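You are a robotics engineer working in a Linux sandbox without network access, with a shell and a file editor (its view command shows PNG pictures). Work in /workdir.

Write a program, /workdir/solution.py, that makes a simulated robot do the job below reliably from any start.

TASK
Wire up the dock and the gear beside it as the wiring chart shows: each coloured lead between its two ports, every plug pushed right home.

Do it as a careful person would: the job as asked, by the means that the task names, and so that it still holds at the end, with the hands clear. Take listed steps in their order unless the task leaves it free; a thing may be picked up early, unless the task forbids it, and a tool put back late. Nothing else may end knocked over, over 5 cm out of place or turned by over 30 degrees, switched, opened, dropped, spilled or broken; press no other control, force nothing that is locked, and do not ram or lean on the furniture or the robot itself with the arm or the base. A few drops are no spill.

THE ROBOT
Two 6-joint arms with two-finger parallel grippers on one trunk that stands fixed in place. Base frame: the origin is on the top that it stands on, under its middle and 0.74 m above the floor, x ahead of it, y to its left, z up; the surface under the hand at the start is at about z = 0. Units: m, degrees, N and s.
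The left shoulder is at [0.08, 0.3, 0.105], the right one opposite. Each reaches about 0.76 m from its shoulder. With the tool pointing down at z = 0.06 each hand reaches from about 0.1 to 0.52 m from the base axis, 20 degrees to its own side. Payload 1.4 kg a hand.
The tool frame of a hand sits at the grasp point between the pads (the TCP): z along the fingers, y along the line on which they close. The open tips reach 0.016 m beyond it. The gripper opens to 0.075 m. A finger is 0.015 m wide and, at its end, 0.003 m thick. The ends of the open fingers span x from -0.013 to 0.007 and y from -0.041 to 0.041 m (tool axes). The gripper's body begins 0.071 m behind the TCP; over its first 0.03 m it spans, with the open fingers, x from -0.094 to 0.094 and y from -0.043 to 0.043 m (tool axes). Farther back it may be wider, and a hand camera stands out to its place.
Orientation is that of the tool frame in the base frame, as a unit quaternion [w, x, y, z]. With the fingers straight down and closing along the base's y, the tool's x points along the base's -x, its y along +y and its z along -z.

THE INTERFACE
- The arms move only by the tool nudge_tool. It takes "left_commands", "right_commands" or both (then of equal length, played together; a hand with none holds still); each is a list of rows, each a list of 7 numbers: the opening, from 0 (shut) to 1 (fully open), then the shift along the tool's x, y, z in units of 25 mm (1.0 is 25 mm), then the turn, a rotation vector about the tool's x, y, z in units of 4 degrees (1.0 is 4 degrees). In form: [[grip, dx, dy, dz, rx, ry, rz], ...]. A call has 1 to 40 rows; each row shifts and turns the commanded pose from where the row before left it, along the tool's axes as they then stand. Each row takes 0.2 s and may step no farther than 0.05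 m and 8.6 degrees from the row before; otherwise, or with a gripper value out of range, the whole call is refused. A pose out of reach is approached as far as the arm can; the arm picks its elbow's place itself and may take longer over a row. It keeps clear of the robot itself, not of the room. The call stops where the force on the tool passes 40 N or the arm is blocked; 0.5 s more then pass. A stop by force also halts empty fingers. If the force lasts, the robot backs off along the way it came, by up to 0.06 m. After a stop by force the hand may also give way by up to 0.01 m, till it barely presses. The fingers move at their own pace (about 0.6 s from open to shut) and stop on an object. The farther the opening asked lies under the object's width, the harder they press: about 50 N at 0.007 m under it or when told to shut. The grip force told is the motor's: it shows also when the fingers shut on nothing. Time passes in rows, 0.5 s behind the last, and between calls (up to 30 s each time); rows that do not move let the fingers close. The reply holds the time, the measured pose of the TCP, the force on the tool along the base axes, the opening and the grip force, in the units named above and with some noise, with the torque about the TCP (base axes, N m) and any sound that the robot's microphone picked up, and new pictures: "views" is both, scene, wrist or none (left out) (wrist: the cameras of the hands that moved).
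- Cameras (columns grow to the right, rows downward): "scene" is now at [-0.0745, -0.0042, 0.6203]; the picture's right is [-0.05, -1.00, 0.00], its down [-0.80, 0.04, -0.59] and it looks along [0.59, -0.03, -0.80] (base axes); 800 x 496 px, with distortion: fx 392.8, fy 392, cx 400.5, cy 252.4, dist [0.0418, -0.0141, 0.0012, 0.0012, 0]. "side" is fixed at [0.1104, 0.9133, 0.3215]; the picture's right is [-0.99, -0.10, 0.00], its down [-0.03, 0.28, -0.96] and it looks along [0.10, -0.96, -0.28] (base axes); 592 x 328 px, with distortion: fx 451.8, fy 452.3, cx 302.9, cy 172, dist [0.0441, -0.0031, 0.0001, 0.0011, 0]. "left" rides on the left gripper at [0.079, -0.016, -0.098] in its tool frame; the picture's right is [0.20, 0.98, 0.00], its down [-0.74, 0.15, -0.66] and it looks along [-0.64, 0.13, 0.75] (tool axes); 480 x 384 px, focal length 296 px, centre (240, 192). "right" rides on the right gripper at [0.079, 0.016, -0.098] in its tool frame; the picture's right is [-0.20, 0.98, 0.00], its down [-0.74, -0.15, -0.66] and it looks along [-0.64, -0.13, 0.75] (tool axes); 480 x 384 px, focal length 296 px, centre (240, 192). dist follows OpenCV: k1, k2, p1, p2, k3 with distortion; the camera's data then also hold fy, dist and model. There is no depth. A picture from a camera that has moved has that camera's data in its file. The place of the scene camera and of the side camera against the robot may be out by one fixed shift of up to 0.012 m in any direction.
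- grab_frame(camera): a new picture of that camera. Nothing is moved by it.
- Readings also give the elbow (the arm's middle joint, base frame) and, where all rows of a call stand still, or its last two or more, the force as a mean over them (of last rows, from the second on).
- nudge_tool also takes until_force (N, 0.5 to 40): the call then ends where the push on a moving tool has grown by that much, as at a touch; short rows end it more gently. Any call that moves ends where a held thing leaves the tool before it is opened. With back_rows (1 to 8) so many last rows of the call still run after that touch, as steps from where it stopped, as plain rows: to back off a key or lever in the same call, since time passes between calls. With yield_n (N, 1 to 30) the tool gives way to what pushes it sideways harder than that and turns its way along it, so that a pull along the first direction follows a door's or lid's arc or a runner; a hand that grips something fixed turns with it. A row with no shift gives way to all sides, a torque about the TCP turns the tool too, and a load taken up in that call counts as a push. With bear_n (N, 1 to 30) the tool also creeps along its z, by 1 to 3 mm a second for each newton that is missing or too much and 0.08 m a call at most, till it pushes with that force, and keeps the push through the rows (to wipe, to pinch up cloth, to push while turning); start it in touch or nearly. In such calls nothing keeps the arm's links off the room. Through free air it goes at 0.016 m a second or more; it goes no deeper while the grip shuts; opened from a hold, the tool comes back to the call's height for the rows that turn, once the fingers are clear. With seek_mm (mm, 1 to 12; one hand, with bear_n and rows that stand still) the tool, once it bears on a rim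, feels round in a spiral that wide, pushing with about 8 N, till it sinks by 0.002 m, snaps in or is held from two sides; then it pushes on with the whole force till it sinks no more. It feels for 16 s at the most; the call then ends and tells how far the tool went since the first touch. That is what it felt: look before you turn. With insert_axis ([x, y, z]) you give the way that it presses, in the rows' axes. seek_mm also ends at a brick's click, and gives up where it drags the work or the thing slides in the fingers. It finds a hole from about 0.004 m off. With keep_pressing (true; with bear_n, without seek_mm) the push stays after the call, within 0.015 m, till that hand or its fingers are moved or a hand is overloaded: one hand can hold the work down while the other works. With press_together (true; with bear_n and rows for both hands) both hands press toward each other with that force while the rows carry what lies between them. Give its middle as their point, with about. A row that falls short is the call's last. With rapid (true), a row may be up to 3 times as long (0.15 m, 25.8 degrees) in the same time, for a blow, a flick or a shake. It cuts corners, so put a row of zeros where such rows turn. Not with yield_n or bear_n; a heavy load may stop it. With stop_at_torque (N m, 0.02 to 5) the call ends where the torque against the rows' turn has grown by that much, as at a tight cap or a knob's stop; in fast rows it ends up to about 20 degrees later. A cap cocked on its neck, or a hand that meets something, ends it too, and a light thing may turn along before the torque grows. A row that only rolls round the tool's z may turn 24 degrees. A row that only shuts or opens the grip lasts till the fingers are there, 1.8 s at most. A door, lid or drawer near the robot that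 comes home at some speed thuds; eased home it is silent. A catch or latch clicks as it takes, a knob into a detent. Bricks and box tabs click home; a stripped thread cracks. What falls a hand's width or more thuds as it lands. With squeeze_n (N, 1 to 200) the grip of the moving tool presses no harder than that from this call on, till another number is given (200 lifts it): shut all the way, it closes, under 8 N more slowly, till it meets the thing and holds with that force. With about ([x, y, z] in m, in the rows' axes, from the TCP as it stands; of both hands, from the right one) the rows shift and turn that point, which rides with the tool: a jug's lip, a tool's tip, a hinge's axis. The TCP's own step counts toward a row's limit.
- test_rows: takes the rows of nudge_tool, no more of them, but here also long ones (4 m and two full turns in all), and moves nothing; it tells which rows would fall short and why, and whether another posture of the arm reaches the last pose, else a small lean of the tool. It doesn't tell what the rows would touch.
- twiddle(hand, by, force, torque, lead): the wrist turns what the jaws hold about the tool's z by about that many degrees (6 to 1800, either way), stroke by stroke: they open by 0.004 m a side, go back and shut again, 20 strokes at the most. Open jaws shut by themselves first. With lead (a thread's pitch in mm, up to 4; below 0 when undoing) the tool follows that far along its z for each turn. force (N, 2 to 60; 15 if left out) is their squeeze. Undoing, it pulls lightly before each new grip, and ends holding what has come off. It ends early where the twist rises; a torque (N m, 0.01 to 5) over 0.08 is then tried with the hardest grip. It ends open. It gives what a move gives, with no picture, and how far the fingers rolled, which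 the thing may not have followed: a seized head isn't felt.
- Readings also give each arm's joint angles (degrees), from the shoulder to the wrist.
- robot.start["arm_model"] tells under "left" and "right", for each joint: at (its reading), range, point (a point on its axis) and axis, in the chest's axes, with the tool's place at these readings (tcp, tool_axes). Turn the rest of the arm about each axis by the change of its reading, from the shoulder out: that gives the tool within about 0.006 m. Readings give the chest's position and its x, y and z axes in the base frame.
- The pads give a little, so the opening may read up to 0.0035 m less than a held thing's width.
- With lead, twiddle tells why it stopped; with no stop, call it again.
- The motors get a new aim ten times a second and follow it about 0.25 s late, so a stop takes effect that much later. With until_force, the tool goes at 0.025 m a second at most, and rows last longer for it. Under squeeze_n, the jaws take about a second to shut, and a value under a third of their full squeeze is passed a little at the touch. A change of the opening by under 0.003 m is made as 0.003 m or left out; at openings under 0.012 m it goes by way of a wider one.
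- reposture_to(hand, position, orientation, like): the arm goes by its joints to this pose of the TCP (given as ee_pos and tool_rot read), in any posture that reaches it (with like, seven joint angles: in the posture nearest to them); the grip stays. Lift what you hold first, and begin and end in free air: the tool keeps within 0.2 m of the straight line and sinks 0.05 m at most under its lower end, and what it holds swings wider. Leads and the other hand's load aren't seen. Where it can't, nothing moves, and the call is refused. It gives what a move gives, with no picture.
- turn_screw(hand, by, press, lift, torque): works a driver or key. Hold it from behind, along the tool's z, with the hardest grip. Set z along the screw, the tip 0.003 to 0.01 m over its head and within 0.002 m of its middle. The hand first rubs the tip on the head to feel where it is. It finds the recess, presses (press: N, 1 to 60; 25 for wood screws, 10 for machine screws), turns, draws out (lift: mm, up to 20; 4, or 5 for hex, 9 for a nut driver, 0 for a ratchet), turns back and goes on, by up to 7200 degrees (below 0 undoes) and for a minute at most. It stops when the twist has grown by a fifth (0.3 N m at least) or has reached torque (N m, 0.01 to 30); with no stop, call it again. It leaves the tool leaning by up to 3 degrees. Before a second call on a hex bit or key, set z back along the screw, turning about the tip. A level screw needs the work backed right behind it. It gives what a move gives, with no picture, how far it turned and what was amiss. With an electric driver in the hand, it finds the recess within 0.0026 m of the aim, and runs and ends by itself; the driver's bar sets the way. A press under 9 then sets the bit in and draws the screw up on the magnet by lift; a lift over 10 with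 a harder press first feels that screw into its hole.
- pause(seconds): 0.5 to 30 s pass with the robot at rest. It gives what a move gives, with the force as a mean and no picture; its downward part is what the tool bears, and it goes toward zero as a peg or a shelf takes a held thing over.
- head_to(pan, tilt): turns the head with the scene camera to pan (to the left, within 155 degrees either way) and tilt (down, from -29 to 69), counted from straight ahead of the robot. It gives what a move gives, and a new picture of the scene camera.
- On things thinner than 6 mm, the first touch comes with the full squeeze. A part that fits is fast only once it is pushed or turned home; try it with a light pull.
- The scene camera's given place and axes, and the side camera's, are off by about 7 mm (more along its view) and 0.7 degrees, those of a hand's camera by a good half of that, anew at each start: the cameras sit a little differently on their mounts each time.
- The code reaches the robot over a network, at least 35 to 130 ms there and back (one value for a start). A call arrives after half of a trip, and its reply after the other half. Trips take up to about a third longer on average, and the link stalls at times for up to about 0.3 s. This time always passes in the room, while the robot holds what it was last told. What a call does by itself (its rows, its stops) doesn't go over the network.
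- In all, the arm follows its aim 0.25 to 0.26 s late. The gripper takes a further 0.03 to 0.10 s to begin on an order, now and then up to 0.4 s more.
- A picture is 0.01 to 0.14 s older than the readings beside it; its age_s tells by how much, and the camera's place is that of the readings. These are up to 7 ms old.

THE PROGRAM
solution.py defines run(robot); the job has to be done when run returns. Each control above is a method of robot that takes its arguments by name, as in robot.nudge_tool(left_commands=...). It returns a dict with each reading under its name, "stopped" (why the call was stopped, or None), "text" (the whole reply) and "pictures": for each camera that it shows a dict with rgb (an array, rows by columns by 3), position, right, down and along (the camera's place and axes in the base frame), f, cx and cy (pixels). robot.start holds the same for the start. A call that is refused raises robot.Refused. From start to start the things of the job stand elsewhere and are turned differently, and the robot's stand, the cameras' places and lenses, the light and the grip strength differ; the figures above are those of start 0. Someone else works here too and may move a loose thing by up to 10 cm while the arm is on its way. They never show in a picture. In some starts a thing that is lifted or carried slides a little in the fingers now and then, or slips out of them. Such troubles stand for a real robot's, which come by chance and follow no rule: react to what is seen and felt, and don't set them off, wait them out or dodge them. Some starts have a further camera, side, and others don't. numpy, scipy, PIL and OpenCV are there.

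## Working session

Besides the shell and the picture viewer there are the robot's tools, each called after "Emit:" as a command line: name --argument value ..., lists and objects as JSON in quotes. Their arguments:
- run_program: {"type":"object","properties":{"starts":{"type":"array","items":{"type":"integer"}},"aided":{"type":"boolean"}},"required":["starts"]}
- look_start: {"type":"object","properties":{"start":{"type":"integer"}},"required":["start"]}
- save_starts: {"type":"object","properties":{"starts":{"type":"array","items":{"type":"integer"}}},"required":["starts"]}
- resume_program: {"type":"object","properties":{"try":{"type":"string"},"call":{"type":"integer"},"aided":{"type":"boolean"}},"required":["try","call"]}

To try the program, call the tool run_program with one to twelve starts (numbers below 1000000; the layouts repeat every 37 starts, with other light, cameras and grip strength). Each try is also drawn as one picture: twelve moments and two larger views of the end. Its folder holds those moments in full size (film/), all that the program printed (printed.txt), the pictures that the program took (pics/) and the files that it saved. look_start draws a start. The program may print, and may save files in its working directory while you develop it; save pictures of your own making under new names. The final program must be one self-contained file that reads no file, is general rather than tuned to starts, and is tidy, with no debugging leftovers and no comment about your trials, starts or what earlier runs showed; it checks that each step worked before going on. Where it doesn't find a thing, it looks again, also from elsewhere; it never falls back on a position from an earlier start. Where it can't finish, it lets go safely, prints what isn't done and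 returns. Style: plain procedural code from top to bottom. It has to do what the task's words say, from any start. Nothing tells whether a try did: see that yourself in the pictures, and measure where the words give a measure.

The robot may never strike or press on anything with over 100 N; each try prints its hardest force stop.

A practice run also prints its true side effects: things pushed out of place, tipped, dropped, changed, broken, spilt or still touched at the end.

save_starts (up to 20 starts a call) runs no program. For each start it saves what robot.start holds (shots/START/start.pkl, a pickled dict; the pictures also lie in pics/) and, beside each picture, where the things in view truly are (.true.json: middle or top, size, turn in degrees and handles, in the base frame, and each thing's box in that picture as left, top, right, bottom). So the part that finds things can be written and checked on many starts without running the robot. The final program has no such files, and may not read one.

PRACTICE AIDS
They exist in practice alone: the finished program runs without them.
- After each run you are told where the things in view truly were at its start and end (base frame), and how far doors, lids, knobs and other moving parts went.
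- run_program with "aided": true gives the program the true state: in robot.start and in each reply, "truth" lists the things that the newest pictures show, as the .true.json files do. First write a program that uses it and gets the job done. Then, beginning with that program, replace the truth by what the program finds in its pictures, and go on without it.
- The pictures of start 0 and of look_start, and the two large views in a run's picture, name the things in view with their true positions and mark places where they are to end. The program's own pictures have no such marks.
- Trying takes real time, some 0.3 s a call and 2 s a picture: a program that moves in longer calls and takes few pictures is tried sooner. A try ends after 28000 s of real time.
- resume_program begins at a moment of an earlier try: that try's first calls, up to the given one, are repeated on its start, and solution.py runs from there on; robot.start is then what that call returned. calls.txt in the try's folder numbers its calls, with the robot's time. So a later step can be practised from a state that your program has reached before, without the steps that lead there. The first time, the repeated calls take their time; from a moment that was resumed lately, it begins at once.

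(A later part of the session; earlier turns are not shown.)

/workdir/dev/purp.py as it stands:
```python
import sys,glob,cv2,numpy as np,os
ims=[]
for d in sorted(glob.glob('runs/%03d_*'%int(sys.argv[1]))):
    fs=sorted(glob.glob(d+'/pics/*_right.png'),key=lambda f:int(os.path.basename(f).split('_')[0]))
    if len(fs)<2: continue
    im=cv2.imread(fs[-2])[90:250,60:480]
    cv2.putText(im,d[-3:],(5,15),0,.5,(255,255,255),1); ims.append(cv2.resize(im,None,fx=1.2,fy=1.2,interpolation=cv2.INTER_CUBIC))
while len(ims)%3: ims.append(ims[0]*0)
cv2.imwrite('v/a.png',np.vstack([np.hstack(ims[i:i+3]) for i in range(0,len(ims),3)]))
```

Emit:
run_program --starts '[310,311,312,313,314,315,316,317,318,319,320,321]'

```text
start 310: the program ran to its end; ended at 1127 s after 844 calls; force stops 0; side effects: none; picture: runs/099_start310/film.png
truly, at the start (base frame, m): green lead middle [0.368, 0.005, 0.003]; green plug middle [0.322, 0.147, 0.006], turned 8.0 degrees; green plug middle [0.375, 0.147, 0.006], turned 8.0 degrees; blue lead middle [0.139, -0.008, 0.003]; blue plug middle [0.196, 0.126, 0.006], turned -33.0 degrees; blue plug middle [0.236, 0.091, 0.006], turned -33.0 degrees; red lead middle [0.37, -0.396, 0.003]; red plug middle [0.372, -0.258, 0.006], turned -11.0 degrees; red plug middle [0.42, -0.259, 0.006], turned -15.0 degrees; yellow lead middle [0.284, -0.335, 0.003]; yellow plug middle [0.246, -0.189, 0.007], turned 6.0 degrees; yellow plug middle [0.299, -0.197, 0.007], turned 4.0 degrees; black lead middle [0.159, -0.518, 0.003]; black plug middle [0.145, -0.372, 0.007], turned -4.0 degrees; black plug middle [0.196, -0.384, 0.007], turned -4.0 degrees; purple lead middle [0.433, -0.659, 0.003]
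truly, at the end (base frame, m): green lead middle [0.359, 0.005, 0.013]; green plug middle [0.458, 0.145, 0.03], turned -89.0 degrees; green plug middle [0.458, -0.085, 0.03], turned -90.0 degrees; blue lead middle [0.326, -0.074, 0.012]; blue plug middle [0.455, 0.025, 0.03], turned -90.0 degrees; blue plug middle [0.455, -0.135, 0.03], turned -90.0 degrees; red lead middle [0.335, -0.313, 0.012]; red plug middle [0.455, -0.185, 0.03], turned -90.0 degrees; red plug middle [0.455, -0.367, 0.03], turned -90.0 degrees; yellow lead middle [0.343, -0.337, 0.012]; yellow plug middle [0.458, -0.452, 0.03], turned -90.0 degrees; yellow plug middle [0.458, -0.235, 0.03], turned -90.0 degrees; black lead middle [0.339, -0.442, 0.014]; black plug middle [0.456, -0.285, 0.03], turned -90.0 degrees; black plug middle [0.456, -0.596, 0.03], turned -90.0 degrees; purple lead middle [0.332, -0.565, 0.012]

start 311: the program ran to its end; ended at 871 s after 642 calls; force stops 1, the hardest at 40 N; side effects: none; picture: runs/099_start311/film.png
truly, at the start (base frame, m): green lead middle [0.439, 0.176, 0.024]; green plug middle [0.376, 0.295, 0.006], turned 32.0 degrees; green plug middle [0.425, 0.316, 0.006], turned 32.0 degrees; blue lead middle [0.372, 0.245, 0.003]; blue plug middle [0.341, 0.389, 0.006], turned 2.0 degrees; blue plug middle [0.393, 0.383, 0.006], turned 2.0 degrees; red lead middle [0.316, -0.158, 0.003]; red plug middle [0.366, -0.021, 0.006], turned -30.0 degrees; red plug middle [0.407, -0.054, 0.006], turned -30.0 degrees; yellow lead middle [0.194, -0.185, 0.004]; yellow plug middle [0.208, -0.039, 0.007], turned -15.0 degrees; yellow plug middle [0.256, -0.06, 0.007], turned -15.0 degrees; black lead middle [0.173, -0.333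, 0.003]; black plug middle [0.163, -0.187, 0.007], turned -6.0 degrees; black plug middle [0.213, -0.2, 0.007], turned -6.0 degrees; purple lead middle [0.357, -0.377, 0.003]
truly, at the end (base frame, m): green lead middle [0.342, 0.21, 0.012]; green plug middle [0.458, 0.345, 0.03], turned -90.0 degrees; green plug middle [0.458, 0.115, 0.03], turned -91.0 degrees; blue lead middle [0.373, 0.17, 0.015]; blue plug middle [0.455, 0.225, 0.03], turned -90.0 degrees; blue plug middle [0.455, 0.065, 0.03], turned -90.0 degrees; red lead middle [0.323, -0.088, 0.011]; red plug middle [0.456, 0.015, 0.03], turned -90.0 degrees; red plug middle [0.455, -0.167, 0.03], turned -90.0 degrees; yellow lead middle [0.335, -0.18, 0.015]; yellow plug middle [0.457, -0.035, 0.03], turned -90.0 degrees; yellow plug middle [0.457, -0.252, 0.03], turned -90.0 degrees; black lead middle [0.34, -0.232, 0.016]; black plug middle [0.456, -0.085, 0.03], turned -90.0 degrees; black plug middle [0.456, -0.396, 0.03], turned -90.0 degrees; purple lead middle [0.319, -0.384, 0.011]

start 312: the program ran to its end; ended at 1109 s after 789 calls; force stops 0; side effects: none; picture: runs/099_start312/film.png
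truly, at the start (base frame, m): green lead middle [0.43, 0.47, 0.003]; green plug middle [0.376, 0.601, 0.006], turned 25.0 degrees; green plug middle [0.426, 0.615, 0.006], turned 25.0 degrees; blue lead middle [0.204, 0.334, 0.003]; blue plug middle [0.146, 0.468, 0.006], turned 13.0 degrees; blue plug middle [0.199, 0.473, 0.006], turned 13.0 degrees; red lead middle [0.334, 0.061, 0.003]; red plug middle [0.355, 0.206, 0.006], turned -18.0 degrees; red plug middle [0.401, 0.183, 0.006], turned -18.0 degrees; yellow lead middle [0.183, 0.083, 0.003]; yellow plug middle [0.252, 0.215, 0.007], turned -37.0 degrees; yellow plug middle [0.288, 0.178, 0.007], turned -37.0 degrees; black lead middle [0.335, -0.266, 0.003]; black plug middle [0.309, -0.122, 0.007], turned 0.0 degrees; black plug middle [0.361, -0.13, 0.007], turned 0.0 degrees; purple lead middle [0.435, -0.26, 0.003]
truly, at the end (base frame, m): green lead middle [0.331, 0.433, 0.012]; green plug middle [0.458, 0.545, 0.03], turned -90.0 degrees; green plug middle [0.458, 0.315, 0.03], turned -90.0 degrees; blue lead middle [0.321, 0.332, 0.012]; blue plug middle [0.455, 0.425, 0.03], turned -90.0 degrees; blue plug middle [0.455, 0.265, 0.03], turned -90.0 degrees; red lead middle [0.325, 0.101, 0.013]; red plug middle [0.456, 0.215, 0.03], turned -90.0 degrees; red plug middle [0.455, 0.033, 0.03], turned -90.0 degrees; yellow lead middle [0.326, 0.071, 0.014]; yellow plug middle [0.458, 0.165, 0.03], turned -90.0 degrees; yellow plug middle [0.458, -0.052, 0.03], turned -90.0 degrees; black lead middle [0.346, -0.044, 0.013]; black plug middle [0.456, 0.115, 0.03], turned -89.0 degrees; black plug middle [0.456, -0.196, 0.03], turned -90.0 degrees; purple lead middle [0.322, -0.161, 0.011]

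start 313: the program ran to its end; ended at 32 s after 20 calls; force stops 0; side effects: none; picture: runs/099_start313/film.png
truly, at the start (base frame, m): green lead middle [0.367, 0.092, 0.003]; green plug middle [0.36, 0.241, 0.006], turned -7.0 degrees; green plug middle [0.41, 0.227, 0.006], turned -7.0 degrees; blue lead middle [0.319, 0.227, 0.003]; blue plug middle [0.358, 0.342, 0.006], turned 2.0 degrees; blue plug middle [0.411, 0.335, 0.006], turned 2.0 degrees; red lead middle [0.39, -0.072, 0.003]; red plug middle [0.376, 0.073, 0.006], turned -4.0 degrees; red plug middle [0.427, 0.062, 0.006], turned -5.0 degrees; yellow lead middle [0.227, -0.176, 0.003]; yellow plug middle [0.222, -0.027, 0.007], turned -8.0 degrees; yellow plug middle [0.272, -0.042, 0.007], turned -8.0 degrees; black lead middle [0.155, -0.393, 0.003]; black plug middle [0.22, -0.261, 0.007], turned -36.0 degrees; black plug middle [0.257, -0.298, 0.007], turned -36.0 degrees; purple lead middle [0.379, -0.448, 0.003]
truly, at the end (base frame, m): green lead middle [0.367, 0.092, 0.003]; green plug middle [0.36, 0.241, 0.006], turned -7.0 degrees; green plug middle [0.41, 0.227, 0.006], turned -7.0 degrees; blue lead middle [0.319, 0.227, 0.003]; blue plug middle [0.358, 0.342, 0.006], turned 2.0 degrees; blue plug middle [0.411, 0.335, 0.006], turned 2.0 degrees; red lead middle [0.39, -0.072, 0.003]; red plug middle [0.376, 0.073, 0.006], turned -4.0 degrees; red plug middle [0.427, 0.062, 0.006], turned -5.0 degrees; yellow lead middle [0.227, -0.176, 0.003]; yellow plug middle [0.222, -0.027, 0.007], turned -8.0 degrees; yellow plug middle [0.272, -0.042, 0.007], turned -8.0 degrees; black lead middle [0.155, -0.393, 0.003]; black plug middle [0.22, -0.261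, 0.007], turned -36.0 degrees; black plug middle [0.257, -0.298, 0.007], turned -36.0 degrees; purple lead middle [0.379, -0.448, 0.003]
Nothing is wired: the wiring chart could not be read

start 314: the program ran to its end; ended at 838 s after 730 calls; force stops 0; side effects: none; picture: runs/099_start314/film.png
truly, at the start (base frame, m): green lead middle [0.329, 0.164, 0.003]; green plug middle [0.4, 0.296, 0.006], turned -38.0 degrees; green plug middle [0.436, 0.257, 0.006], turned -38.0 degrees; blue lead middle [0.165, 0.102, 0.003]; blue plug middle [0.154, 0.248, 0.006], turned -6.0 degrees; blue plug middle [0.205, 0.235, 0.006], turned -6.0 degrees; red lead middle [0.441, -0.154, 0.003]; red plug middle [0.404, -0.027, 0.006], turned 27.0 degrees; red plug middle [0.454, -0.011, 0.006], turned 26.0 degrees; yellow lead middle [0.22, -0.19, 0.003]; yellow plug middle [0.203, -0.038, 0.007], turned -16.0 degrees; yellow plug middle [0.251, -0.06, 0.007], turned -16.0 degrees; black lead middle [0.138, -0.416, 0.003]; black plug middle [0.137, -0.269, 0.007], turned -10.0 degrees; black plug middle [0.187, -0.286, 0.007], turned -10.0 degrees; purple lead middle [0.32, -0.52, 0.003]
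truly, at the end (base frame, m): green lead middle [0.326, 0.126, 0.014]; green plug middle [0.458, 0.245, 0.03], turned -90.0 degrees; green plug middle [0.458, 0.015, 0.03], turned -90.0 degrees; blue lead middle [0.32, 0.039, 0.012]; blue plug middle [0.455, 0.125, 0.03], turned -90.0 degrees; blue plug middle [0.455, -0.035, 0.029], turned -90.0 degrees; red lead middle [0.324, -0.157, 0.011]; red plug middle [0.455, -0.085, 0.03], turned -90.0 degrees; red plug middle [0.455, -0.267, 0.03], turned -90.0 degrees; yellow lead middle [0.327, -0.259, 0.014]; yellow plug middle [0.458, -0.135, 0.03], turned -90.0 degrees; yellow plug middle [0.458, -0.352, 0.03], turned -90.0 degrees; black lead middle [0.339, -0.341, 0.014]; black plug middle [0.456, -0.185, 0.03], turned -90.0 degrees; black plug middle [0.455, -0.496, 0.031], turned -91.0 degrees; purple lead middle [0.319, -0.478, 0.012]

start 315: the program ran to its end; ended at 790 s after 593 calls; force stops 0; side effects: none; picture: runs/099_start315/film.png
truly, at the start (base frame, m): green lead middle [0.296, 0.341, 0.003]; green plug middle [0.344, 0.483, 0.006], turned -26.0 degrees; green plug middle [0.385, 0.451, 0.006], turned -30.0 degrees; blue lead middle [0.236, 0.31, 0.004]; blue plug middle [0.173, 0.444, 0.006], turned 15.0 degrees; blue plug middle [0.226, 0.448, 0.006], turned 14.0 degrees; red lead middle [0.374, -0.07, 0.003]; red plug middle [0.358, 0.075, 0.006], turned -4.0 degrees; red plug middle [0.409, 0.064, 0.006], turned -4.0 degrees; yellow lead middle [0.225, 0.038, 0.003]; yellow plug middle [0.209, 0.189, 0.007], turned -22.0 degrees; yellow plug middle [0.254, 0.162, 0.007], turned -22.0 degrees; black lead middle [0.202, -0.196, 0.003]; black plug middle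 [0.151, -0.059, 0.007], turned 10.0 degrees; black plug middle [0.204, -0.057, 0.007], turned 10.0 degrees; purple lead middle [0.442, -0.322, 0.003]
truly, at the end (base frame, m): green lead middle [0.326, 0.326, 0.014]; green plug middle [0.458, 0.445, 0.03], turned -90.0 degrees; green plug middle [0.458, 0.215, 0.03], turned -90.0 degrees; blue lead middle [0.32, 0.238, 0.012]; blue plug middle [0.456, 0.325, 0.03], turned -90.0 degrees; blue plug middle [0.455, 0.165, 0.03], turned -90.0 degrees; red lead middle [0.322, 0.016, 0.012]; red plug middle [0.455, 0.115, 0.03], turned -90.0 degrees; red plug middle [0.455, -0.067, 0.03], turned -90.0 degrees; yellow lead middle [0.328, -0.063, 0.013]; yellow plug middle [0.458, 0.065, 0.03], turned -90.0 degrees; yellow plug middle [0.458, -0.152, 0.03], turned -90.0 degrees; black lead middle [0.339, -0.142, 0.014]; black plug middle [0.456, 0.015, 0.03], turned -90.0 degrees; black plug middle [0.456, -0.296, 0.03], turned -90.0 degrees; purple lead middle [0.326, -0.268, 0.012]

start 316: the program ran to its end; ended at 1108 s after 861 calls; force stops 0; side effects: none; picture: runs/099_start316/film.png
truly, at the start (base frame, m): green lead middle [0.232, 0.021, 0.004]; green plug middle [0.278, 0.165, 0.006], turned -21.0 degrees; green plug middle [0.317, 0.13, 0.006], turned -26.0 degrees; blue lead middle [0.252, 0.109, 0.004]; blue plug middle [0.256, 0.26, 0.006], turned -12.0 degrees; blue plug middle [0.303, 0.232, 0.006], turned -9.0 degrees; red lead middle [0.291, -0.2, 0.003]; red plug middle [0.318, -0.055, 0.006], turned -21.0 degrees; red plug middle [0.363, -0.082, 0.006], turned -21.0 degrees; yellow lead middle [0.201, -0.279, 0.003]; yellow plug middle [0.174, -0.133, 0.007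], turned 1.0 degrees; yellow plug middle [0.226, -0.14, 0.007], turned -3.0 degrees; black lead middle [0.261, -0.532, 0.003]; black plug middle [0.231, -0.396, 0.007], turned 24.0 degrees; purple lead middle [0.367, -0.527, 0.003]; purple plug middle [0.311, -0.397, 0.007], turned 20.0 degrees
truly, at the end (base frame, m): green lead middle [0.287, 0.115, 0.014]; green plug middle [0.408, 0.245, 0.03], turned -90.0 degrees; green plug middle [0.408, 0.015, 0.03], turned -90.0 degrees; blue lead middle [0.31, 0.068, 0.016]; blue plug middle [0.405, 0.125, 0.03], turned -89.0 degrees; blue plug middle [0.405, -0.035, 0.03], turned -90.0 degrees; red lead middle [0.278, -0.196, 0.016]; red plug middle [0.405, -0.086, 0.03], turned -88.0 degrees; red plug middle [0.405, -0.267, 0.03], turned -90.0 degrees; yellow lead middle [0.275, -0.251, 0.014]; yellow plug middle [0.407, -0.135, 0.029], turned -90.0 degrees; yellow plug middle [0.407, -0.352, 0.03], turned -90.0 degrees; black lead middle [0.32, -0.343, 0.017]; black plug middle [0.406, -0.496, 0.03], turned -91.0 degrees; black plug middle [0.406, -0.185, 0.03], turned -89.0 degrees; purple lead middle [0.27, -0.48, 0.01]

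start 317: the program ran to its end; ended at 2150 s after 1698 calls; force stops 1, the hardest at 40 N; side effects: none; picture: runs/099_start317/film.png
truly, at the start (base frame, m): green lead middle [0.409, 0.238, 0.004]; green plug middle [0.333, 0.309, 0.006], turned 87.0 degrees; green plug middle [0.326, 0.368, 0.006], turned 49.0 degrees; blue lead middle [0.26, -0.062, 0.003]; blue plug middle [0.195, 0.073, 0.006], turned 8.0 degrees; blue plug middle [0.247, 0.072, 0.006], turned 8.0 degrees; red lead middle [0.367, -0.407, 0.003]; red plug middle [0.35, -0.282, 0.006], turned 25.0 degrees; red plug middle [0.401, -0.267, 0.006], turned 25.0 degrees; yellow lead middle [0.257, -0.311, 0.003]; yellow plug middle [0.203, -0.173, 0.007], turned 11.0 degrees; yellow plug middle [0.255, -0.17, 0.007], turned 11.0 degrees; black lead middle [0.124, -0.526, 0.003]; black plug middle [0.197, -0.407, 0.007], turned -20.0 degrees; purple lead middle [0.432, -0.58, 0.003]; purple plug middle [0.399, -0.441, 0.007], turned 12.0 degrees
truly, at the end (base frame, m): green lead middle [0.366, 0.03, 0.023]; green plug middle [0.458, 0.145, 0.03], turned -89.0 degrees; green plug middle [0.458, -0.085, 0.03], turned -90.0 degrees; blue lead middle [0.322, -0.072, 0.012]; blue plug middle [0.456, 0.025, 0.03], turned -90.0 degrees; blue plug middle [0.455, -0.135, 0.03], turned -90.0 degrees; red lead middle [0.351, -0.324, 0.016]; red plug middle [0.455, -0.185, 0.03], turned -89.0 degrees; red plug middle [0.455, -0.368, 0.03], turned -88.0 degrees; yellow lead middle [0.339, -0.328, 0.017]; yellow plug middle [0.457, -0.235, 0.03], turned -90.0 degrees; yellow plug middle [0.457, -0.452, 0.03], turned -91.0 degrees; black lead middle [0.338, -0.439, 0.014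]; black plug middle [0.455, -0.285, 0.029], turned -90.0 degrees; black plug middle [0.456, -0.596, 0.03], turned -91.0 degrees; purple lead middle [0.32, -0.564, 0.011]

start 318: the program ran to its end; ended at 802 s after 663 calls; force stops 0; side effects: none; picture: runs/099_start318/film.png
truly, at the start (base frame, m): green lead middle [0.355, 0.096, 0.003]; green plug middle [0.382, 0.243, 0.006], turned -20.0 degrees; green plug middle [0.428, 0.217, 0.006], turned -20.0 degrees; blue lead middle [0.141, 0.084, 0.003]; blue plug middle [0.164, 0.229, 0.006], turned -19.0 degrees; blue plug middle [0.211, 0.204, 0.006], turned -19.0 degrees; red lead middle [0.309, -0.228, 0.006]; red plug middle [0.335, -0.084, 0.006], turned -15.0 degrees; red plug middle [0.379, -0.11, 0.006], turned -27.0 degrees; yellow lead middle [0.222, -0.183, 0.003]; yellow plug middle [0.218, -0.034, 0.007], turned -6.0 degrees; yellow plug middle [0.268, -0.051, 0.007], turned -8.0 degrees; black lead middle [0.119, -0.452, 0.003]; black plug middle [0.159, -0.311, 0.007], turned -26.0 degrees; black plug middle [0.202, -0.34, 0.007], turned -26.0 degrees; purple lead middle [0.294, -0.487, 0.003]
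truly, at the end (base frame, m): green lead middle [0.327, 0.125, 0.013]; green plug middle [0.458, 0.245, 0.03], turned -90.0 degrees; green plug middle [0.458, 0.015, 0.03], turned -90.0 degrees; blue lead middle [0.32, 0.041, 0.012]; blue plug middle [0.455, 0.125, 0.03], turned -90.0 degrees; blue plug middle [0.455, -0.035, 0.03], turned -90.0 degrees; red lead middle [0.322, -0.181, 0.012]; red plug middle [0.455, -0.085, 0.03], turned -90.0 degrees; red plug middle [0.456, -0.267, 0.03], turned -90.0 degrees; yellow lead middle [0.325, -0.248, 0.013]; yellow plug middle [0.457, -0.135, 0.03], turned -90.0 degrees; yellow plug middle [0.457, -0.352, 0.03], turned -90.0 degrees; black lead middle [0.34, -0.343, 0.013]; black plug middle [0.456, -0.185, 0.03], turned -89.0 degrees; black plug middle [0.456, -0.496, 0.03], turned -90.0 degrees; purple lead middle [0.319, -0.476, 0.012]

start 319: the program ran to its end; ended at 1007 s after 701 calls; force stops 1, the hardest at 44 N; side effects: none; picture: runs/099_start319/film.png
truly, at the start (base frame, m): green lead middle [0.336, 0.243, 0.003]; green plug middle [0.341, 0.392, 0.006], turned -12.0 degrees; green plug middle [0.39, 0.374, 0.006], turned -12.0 degrees; blue lead middle [0.272, 0.312, 0.003]; blue plug middle [0.245, 0.456, 0.006], turned 1.0 degrees; blue plug middle [0.297, 0.449, 0.006], turned 1.0 degrees; red lead middle [0.382, -0.161, 0.003]; red plug middle [0.351, -0.018, 0.006], turned 2.0 degrees; red plug middle [0.403, -0.024, 0.006], turned 2.0 degrees; yellow lead middle [0.208, -0.02, 0.003]; yellow plug middle [0.26, 0.119, 0.007], turned -31.0 degrees; yellow plug middle [0.301, 0.086, 0.007], turned -31.0 degrees; black lead middle [0.246, -0.404, 0.004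]; black plug middle [0.247, -0.257, 0.007], turned -10.0 degrees; black plug middle [0.295, -0.274, 0.007], turned -11.0 degrees; purple lead middle [0.317, -0.33, 0.003]
truly, at the end (base frame, m): green lead middle [0.328, 0.275, 0.012]; green plug middle [0.458, 0.395, 0.03], turned -90.0 degrees; green plug middle [0.458, 0.165, 0.03], turned -90.0 degrees; blue lead middle [0.32, 0.188, 0.012]; blue plug middle [0.455, 0.275, 0.03], turned -90.0 degrees; blue plug middle [0.455, 0.115, 0.03], turned -90.0 degrees; red lead middle [0.323, -0.039, 0.012]; red plug middle [0.455, 0.065, 0.03], turned -90.0 degrees; red plug middle [0.456, -0.117, 0.03], turned -90.0 degrees; yellow lead middle [0.325, -0.098, 0.014]; yellow plug middle [0.458, 0.015, 0.03], turned -90.0 degrees; yellow plug middle [0.458, -0.202, 0.03], turned -90.0 degrees; black lead middle [0.354, -0.196, 0.024]; black plug middle [0.455, -0.346, 0.03], turned -89.0 degrees; black plug middle [0.456, -0.035, 0.03], turned -90.0 degrees; purple lead middle [0.33, -0.347, 0.012]

start 320: the program ran to its end; ended at 792 s after 555 calls; force stops 0; side effects: none; picture: runs/099_start320/film.png
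truly, at the start (base frame, m): green lead middle [0.332, 0.325, 0.003]; green plug middle [0.389, 0.463, 0.006], turned -32.0 degrees; green plug middle [0.429, 0.428, 0.006], turned -32.0 degrees; blue lead middle [0.191, 0.322, 0.003]; blue plug middle [0.235, 0.462, 0.006], turned -27.0 degrees; blue plug middle [0.278, 0.431, 0.006], turned -27.0 degrees; red lead middle [0.37, 0.032, 0.003]; red plug middle [0.351, 0.178, 0.006], turned -3.0 degrees; red plug middle [0.403, 0.167, 0.006], turned -3.0 degrees; yellow lead middle [0.274, -0.037, 0.003]; yellow plug middle [0.242, 0.108, 0.007], turned 2.0 degrees; yellow plug middle [0.294, 0.103, 0.007], turned 2.0 degrees; black lead middle [0.187, -0.235, 0.003]; black plug middle [0.145, -0.095, 0.007], turned 7.0 degrees; black plug middle [0.197, -0.097, 0.007], turned 7.0 degrees; purple lead middle [0.368, -0.33, 0.003]
truly, at the end (base frame, m): green lead middle [0.326, 0.326, 0.014]; green plug middle [0.458, 0.445, 0.03], turned -90.0 degrees; green plug middle [0.458, 0.215, 0.03], turned -90.0 degrees; blue lead middle [0.32, 0.238, 0.012]; blue plug middle [0.456, 0.325, 0.03], turned -90.0 degrees; blue plug middle [0.455, 0.165, 0.03], turned -90.0 degrees; red lead middle [0.322, 0.019, 0.013]; red plug middle [0.455, 0.115, 0.03], turned -90.0 degrees; red plug middle [0.455, -0.067, 0.03], turned -90.0 degrees; yellow lead middle [0.395, -0.077, 0.014]; yellow plug middle [0.457, 0.065, 0.03], turned -90.0 degrees; yellow plug middle [0.458, -0.152, 0.03], turned -90.0 degrees; black lead middle [0.355, -0.157, 0.014]; black plug middle [0.455, 0.015, 0.029], turned -90.0 degrees; black plug middle [0.456, -0.296, 0.03], turned -90.0 degrees; purple lead middle [0.319, -0.286, 0.011]

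start 321: the program ran to its end; ended at 933 s after 653 calls; force stops 0; side effects: none; picture: runs/099_start321/film.png
truly, at the start (base frame, m): green lead middle [0.41, 0.316, 0.003]; green plug middle [0.346, 0.451, 0.006], turned 16.0 degrees; green plug middle [0.398, 0.457, 0.006], turned 16.0 degrees; blue lead middle [0.201, 0.291, 0.003]; blue plug middle [0.219, 0.429, 0.006], turned 4.0 degrees; red lead middle [0.325, -0.1, 0.003]; red plug middle [0.328, 0.046, 0.006], turned -11.0 degrees; red plug middle [0.377, 0.028, 0.006], turned -11.0 degrees; yellow lead middle [0.193, -0.037, 0.003]; yellow plug middle [0.188, 0.112, 0.007], turned -10.0 degrees; yellow plug middle [0.238, 0.095, 0.007], turned -9.0 degrees; black lead middle [0.172, -0.18, 0.004]; black plug middle [0.142, -0.033, 0.007], turned -7.0 degrees; black plug middle [0.192, -0.049, 0.007], turned 12.0 degrees; purple lead middle [0.405, -0.319, 0.003]; purple plug middle [0.358, -0.185, 0.007], turned 18.0 degrees
truly, at the end (base frame, m): green lead middle [0.396, 0.307, 0.013]; green plug middle [0.458, 0.445, 0.03], turned -90.0 degrees; green plug middle [0.458, 0.215, 0.03], turned -90.0 degrees; blue lead middle [0.327, 0.223, 0.011]; blue plug middle [0.455, 0.325, 0.03], turned -89.0 degrees; blue plug middle [0.455, 0.165, 0.03], turned -90.0 degrees; red lead middle [0.322, 0.019, 0.012]; red plug middle [0.455, 0.115, 0.03], turned -90.0 degrees; red plug middle [0.455, -0.067, 0.03], turned -90.0 degrees; yellow lead middle [0.325, -0.049, 0.015]; yellow plug middle [0.458, 0.065, 0.03], turned -90.0 degrees; yellow plug middle [0.457, -0.152, 0.03], turned -90.0 degrees; black lead middle [0.339, -0.143, 0.015]; black plug middle [0.456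, 0.015, 0.03], turned -89.0 degrees; black plug middle [0.456, -0.296, 0.03], turned -90.0 degrees; purple lead middle [0.319, -0.275, 0.011]
```

```bash
cd /workdir; cat runs/099_*/printed.txt; rm -f v/a.png; python3 dev/purp.py 99
```

```text
Nothing is wired: the wiring chart could not be readTraceback (most recent call last):
  File "/workdir/dev/purp.py", line 5, in <module>
    im=cv2.imread(fs[-2])[90:250,60:480]
                  ~~^^^^
IndexError: list index out of range
```

View /workdir/v/a.png

```text
The path /workdir/v/a.png does not exist. Please provide a valid path.
```

```bash
cd /workdir; ls runs/099_start313/pics | grep png | tr '\n' ' '; sed -n '/^def locate_row/,$p' src/k_ready.py; grep -n -A3 "^INKS" src/*.py; sed -i "s/^    im=cv2.imread(fs\[-2\])/    if len(fs)<2: continue\n    im=cv2.imread(fs[-2])/" dev/purp.py; python3 dev/purp.py 99; python3 - <<'E'
import cv2,glob,numpy as np
fs=sorted(glob.glob('runs/099_start313/pics/*_scene.png'))
ims=[cv2.imread(f)[:250] for f in fs]
while len(ims)%2: ims.append(ims[0]*0)
cv2.imwrite('v/b.png',np.vstack([np.hstack(ims[i:i+2]) for i in range(0,len(ims),2)]))
E
```

```text
000_left.png 000_right.png 000_scene.png 000_side.png 008_scene.png 009_scene.png 010_scene.png 016_scene.png 017_scene.png 018_scene.png def locate_row():
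    best, score = find_row(S['pic']['scene'])
    for pan, tilt in ((0, 50), (-20, 50), (20, 50), (0, 42)):
        if score > .52:
            break
        best, score = max((best, score), find_row(look_round(pan, tilt)[0]), key=lambda found: found[1])
    place_row(best)
    return score > .4


def learn_wiring():
    for variant, (turn, tilt) in enumerate(((0, 40), (8, 32), (-8, 45), (0, 25), (15, 40), (-15, 35))):
        for hand in HANDS:
            park(hand, variant // 3)
        S['wiring'] = read_chart(*look_round(row_bearing() + turn, tilt))
        if S['wiring']:
            return True
    return False


def look_from(hand, x, y, z, yaw, tilt):
    """Takes a picture with the open hand, y counted from the middle of its side of the row; false if it can't get there."""
    centre = np.clip(S['arm'][hand]['points'][0, 1] + (-.05 if hand == 'left' else .05), -.33, .17)
    q = joints_for(hand, frame([x, centre + y, z], tool_rot(yaw, tilt)))
    return q is not None and clearance(hand, q, OPEN) > .025 and travel(hand, q, OPEN, look=True)


def survey_row(hand):
    """Calibrates the hand from views of the fronts and of its own fingertips, which show best against bare wood."""
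    views = ((-.17, 0, .08, 0, 20), (-.11, .1, .07, 0, 25), (-.11, 0, .07, 30, 28), (-.07, -.05, .055, 0, 40), (-.11, -.1, .07, -25, 25),
             (-.11, -.1, .07, 50, 25), (-.13, .05, .07, -15, 25), (-.12, -.2, .07, 10, 25), (-.12, .15, .07, -10, 25), (-.09, .03, .06, 10, 33))
    known = False
    for stance in views:
        if look_from(hand, *stance):
            known = sight_fingers(hand)
            sight_row(hand, True)
        if known and len(S['fixes'][hand]) >= 5:
            break
    for x, (y, yaw) in product((-.2, -.24, -.16), ((0, 0), (.1, 25), (-.1, -25), (.05, -40))):
        known = known or look_from(hand, x, y, .08, yaw, 0) and sight_fingers(hand)
    calibrate(hand)
    return len(S['fixes'][hand]) >= 2


def bare_spots(view, radius, own=None):
    """The places of the view's map with nothing but desk, or the lead of the colour own, within this radius."""
    taken = np.max([desk_map(view, colour) for colour in COLOURS if colour != own], 0) > .4
    if own:
        taken &= cv2.dilate(desk_map(view, own), np.ones((3, 3))) < .5
        taken |= cv2.GaussianBlur(desk_map(view, own), (0, 0), .005 / view['cell']) > .6
    room = cv2.distanceTransform(np.uint8(np.pad(~taken & (view['seen'] > 0), 1)), cv2.DIST_L2, 3)[1:-1, 1:-1] * view['cell']
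    return view['low'] + np.argwhere(room > radius) * view['cell']


def touch_desk(hand, view, near):
    """Sets the shut fingertips down on a bare spot near this place, to learn the height of the desk."""
    spots, shoulder = bare_spots(view, .028), S['arm'][hand]['points'][0, :2]
    for spot in spots[np.argsort(np.linalg.norm(spots - near, axis=1))[:3000:150]]:
        T = frame([*spot, .016], tool_rot(heading(spot - shoulder), 0))
        q = joints_for(hand, shifted(T, dz=.025))
        if q is not None and clearance(hand, q, .004) > .015 and travel(hand, q, .004):
            break
    else:
        return
    slide(hand, shifted(T, dz=.01), hold=3)
    free, pressed = force(hand)[2], []
    for height in np.arange(.008, -.016, -.002):
        if not slide(hand, shifted(T, dz=height), hold=3):
            break
        pressed.append((force(hand)[2] - free, S['q'][hand]))
        if pressed[-1][0] > 11:
            S['touches'][hand].append((S['q'][hand], [0, 0, .016], -pressed[-1][0] * GIVE))
            break
    slide(hand, shifted(T, dz=.04))
    calibrate(hand)


def get_ready():
    if not locate_row():
        return 'the row of devices was not found'
    for hand in HANDS:
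        anchor(hand)
    if not learn_wiring():
        return 'the wiring chart could not be read'
    view = desk_view(0)
    for hand in HANDS:
        if not survey_row(hand):
            return f'the {hand} hand does not see the ports'
        shoulder = S['arm'][hand]['points'][0, 1]
        for y in (.08, -.14):
            touch_desk(hand, view, (-.2, np.clip(shoulder + y * (1 if hand == 'left' else -1), -.45, .42)))
        park(hand)
    return None


def desk_view(variant):
    """The desk as the scene camera sees it with the arms out of the way."""
    park('left', variant)
    park('right', variant + variant // 3)
    pic, C = look_round(.6 * row_bearing() + (0, 15, -15, 0)[variant % 4], 60 - 4 * (variant % 2))
    return make_view(pic, C, solid_mask(pic, C, HANDS), (S['base'][0, 3] + .04, WALL_Y), (.1, .65), .002)
src/h_plug.py:9:INKS = np.array([[52, 31, 48], [57, 48, 29], [26, 57, 59], [6, 11, 46], [65, 66, 69], [36, 51, 28]])  # what each takes of red, green and blue
src/h_plug.py-10-WOOD = np.array([171., 135, 82])
src/h_plug.py-11-ROUNDING, RELIEF = .002, (.010, .0048, .003)
src/h_plug.py-12-CORNERS = np.array([[x, y, z] for x in (-1, 1) for y in (-1, 1) for z in (-1, 1)])
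```

View /workdir/v/b.png

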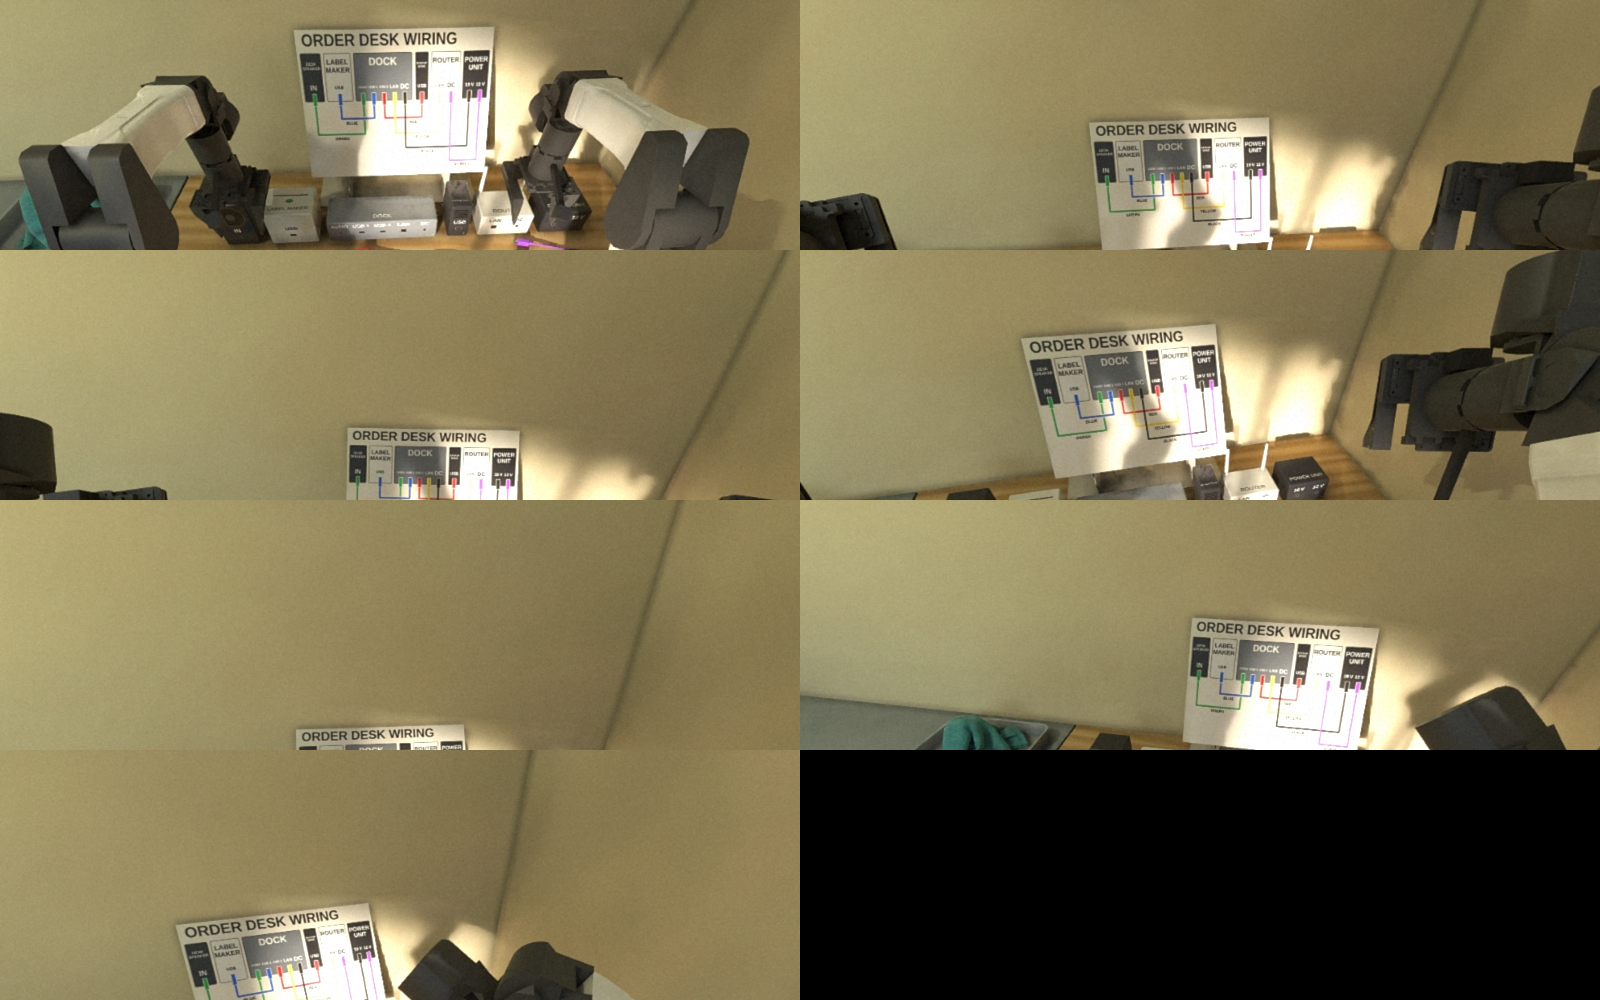

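View /workdir/v/a.png

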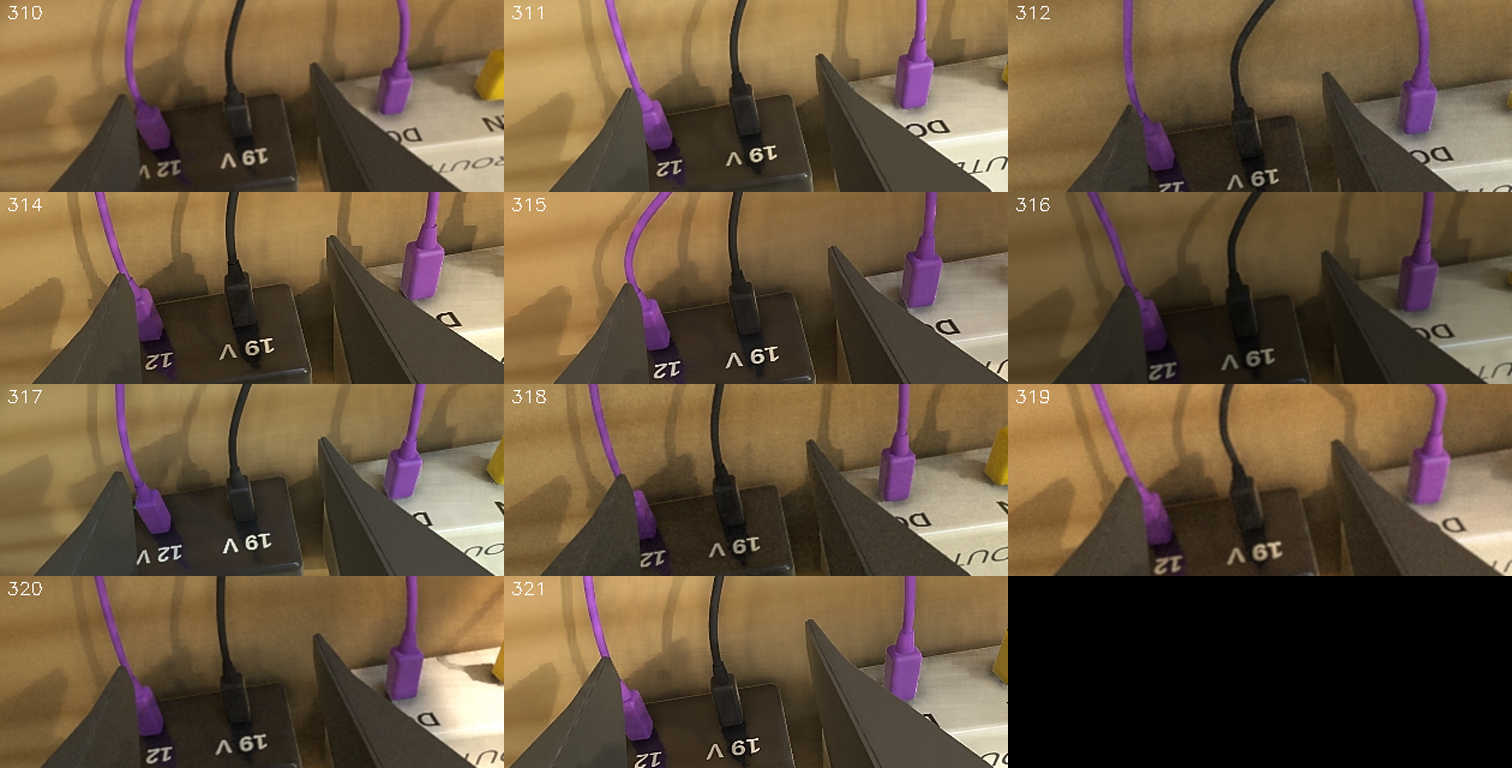

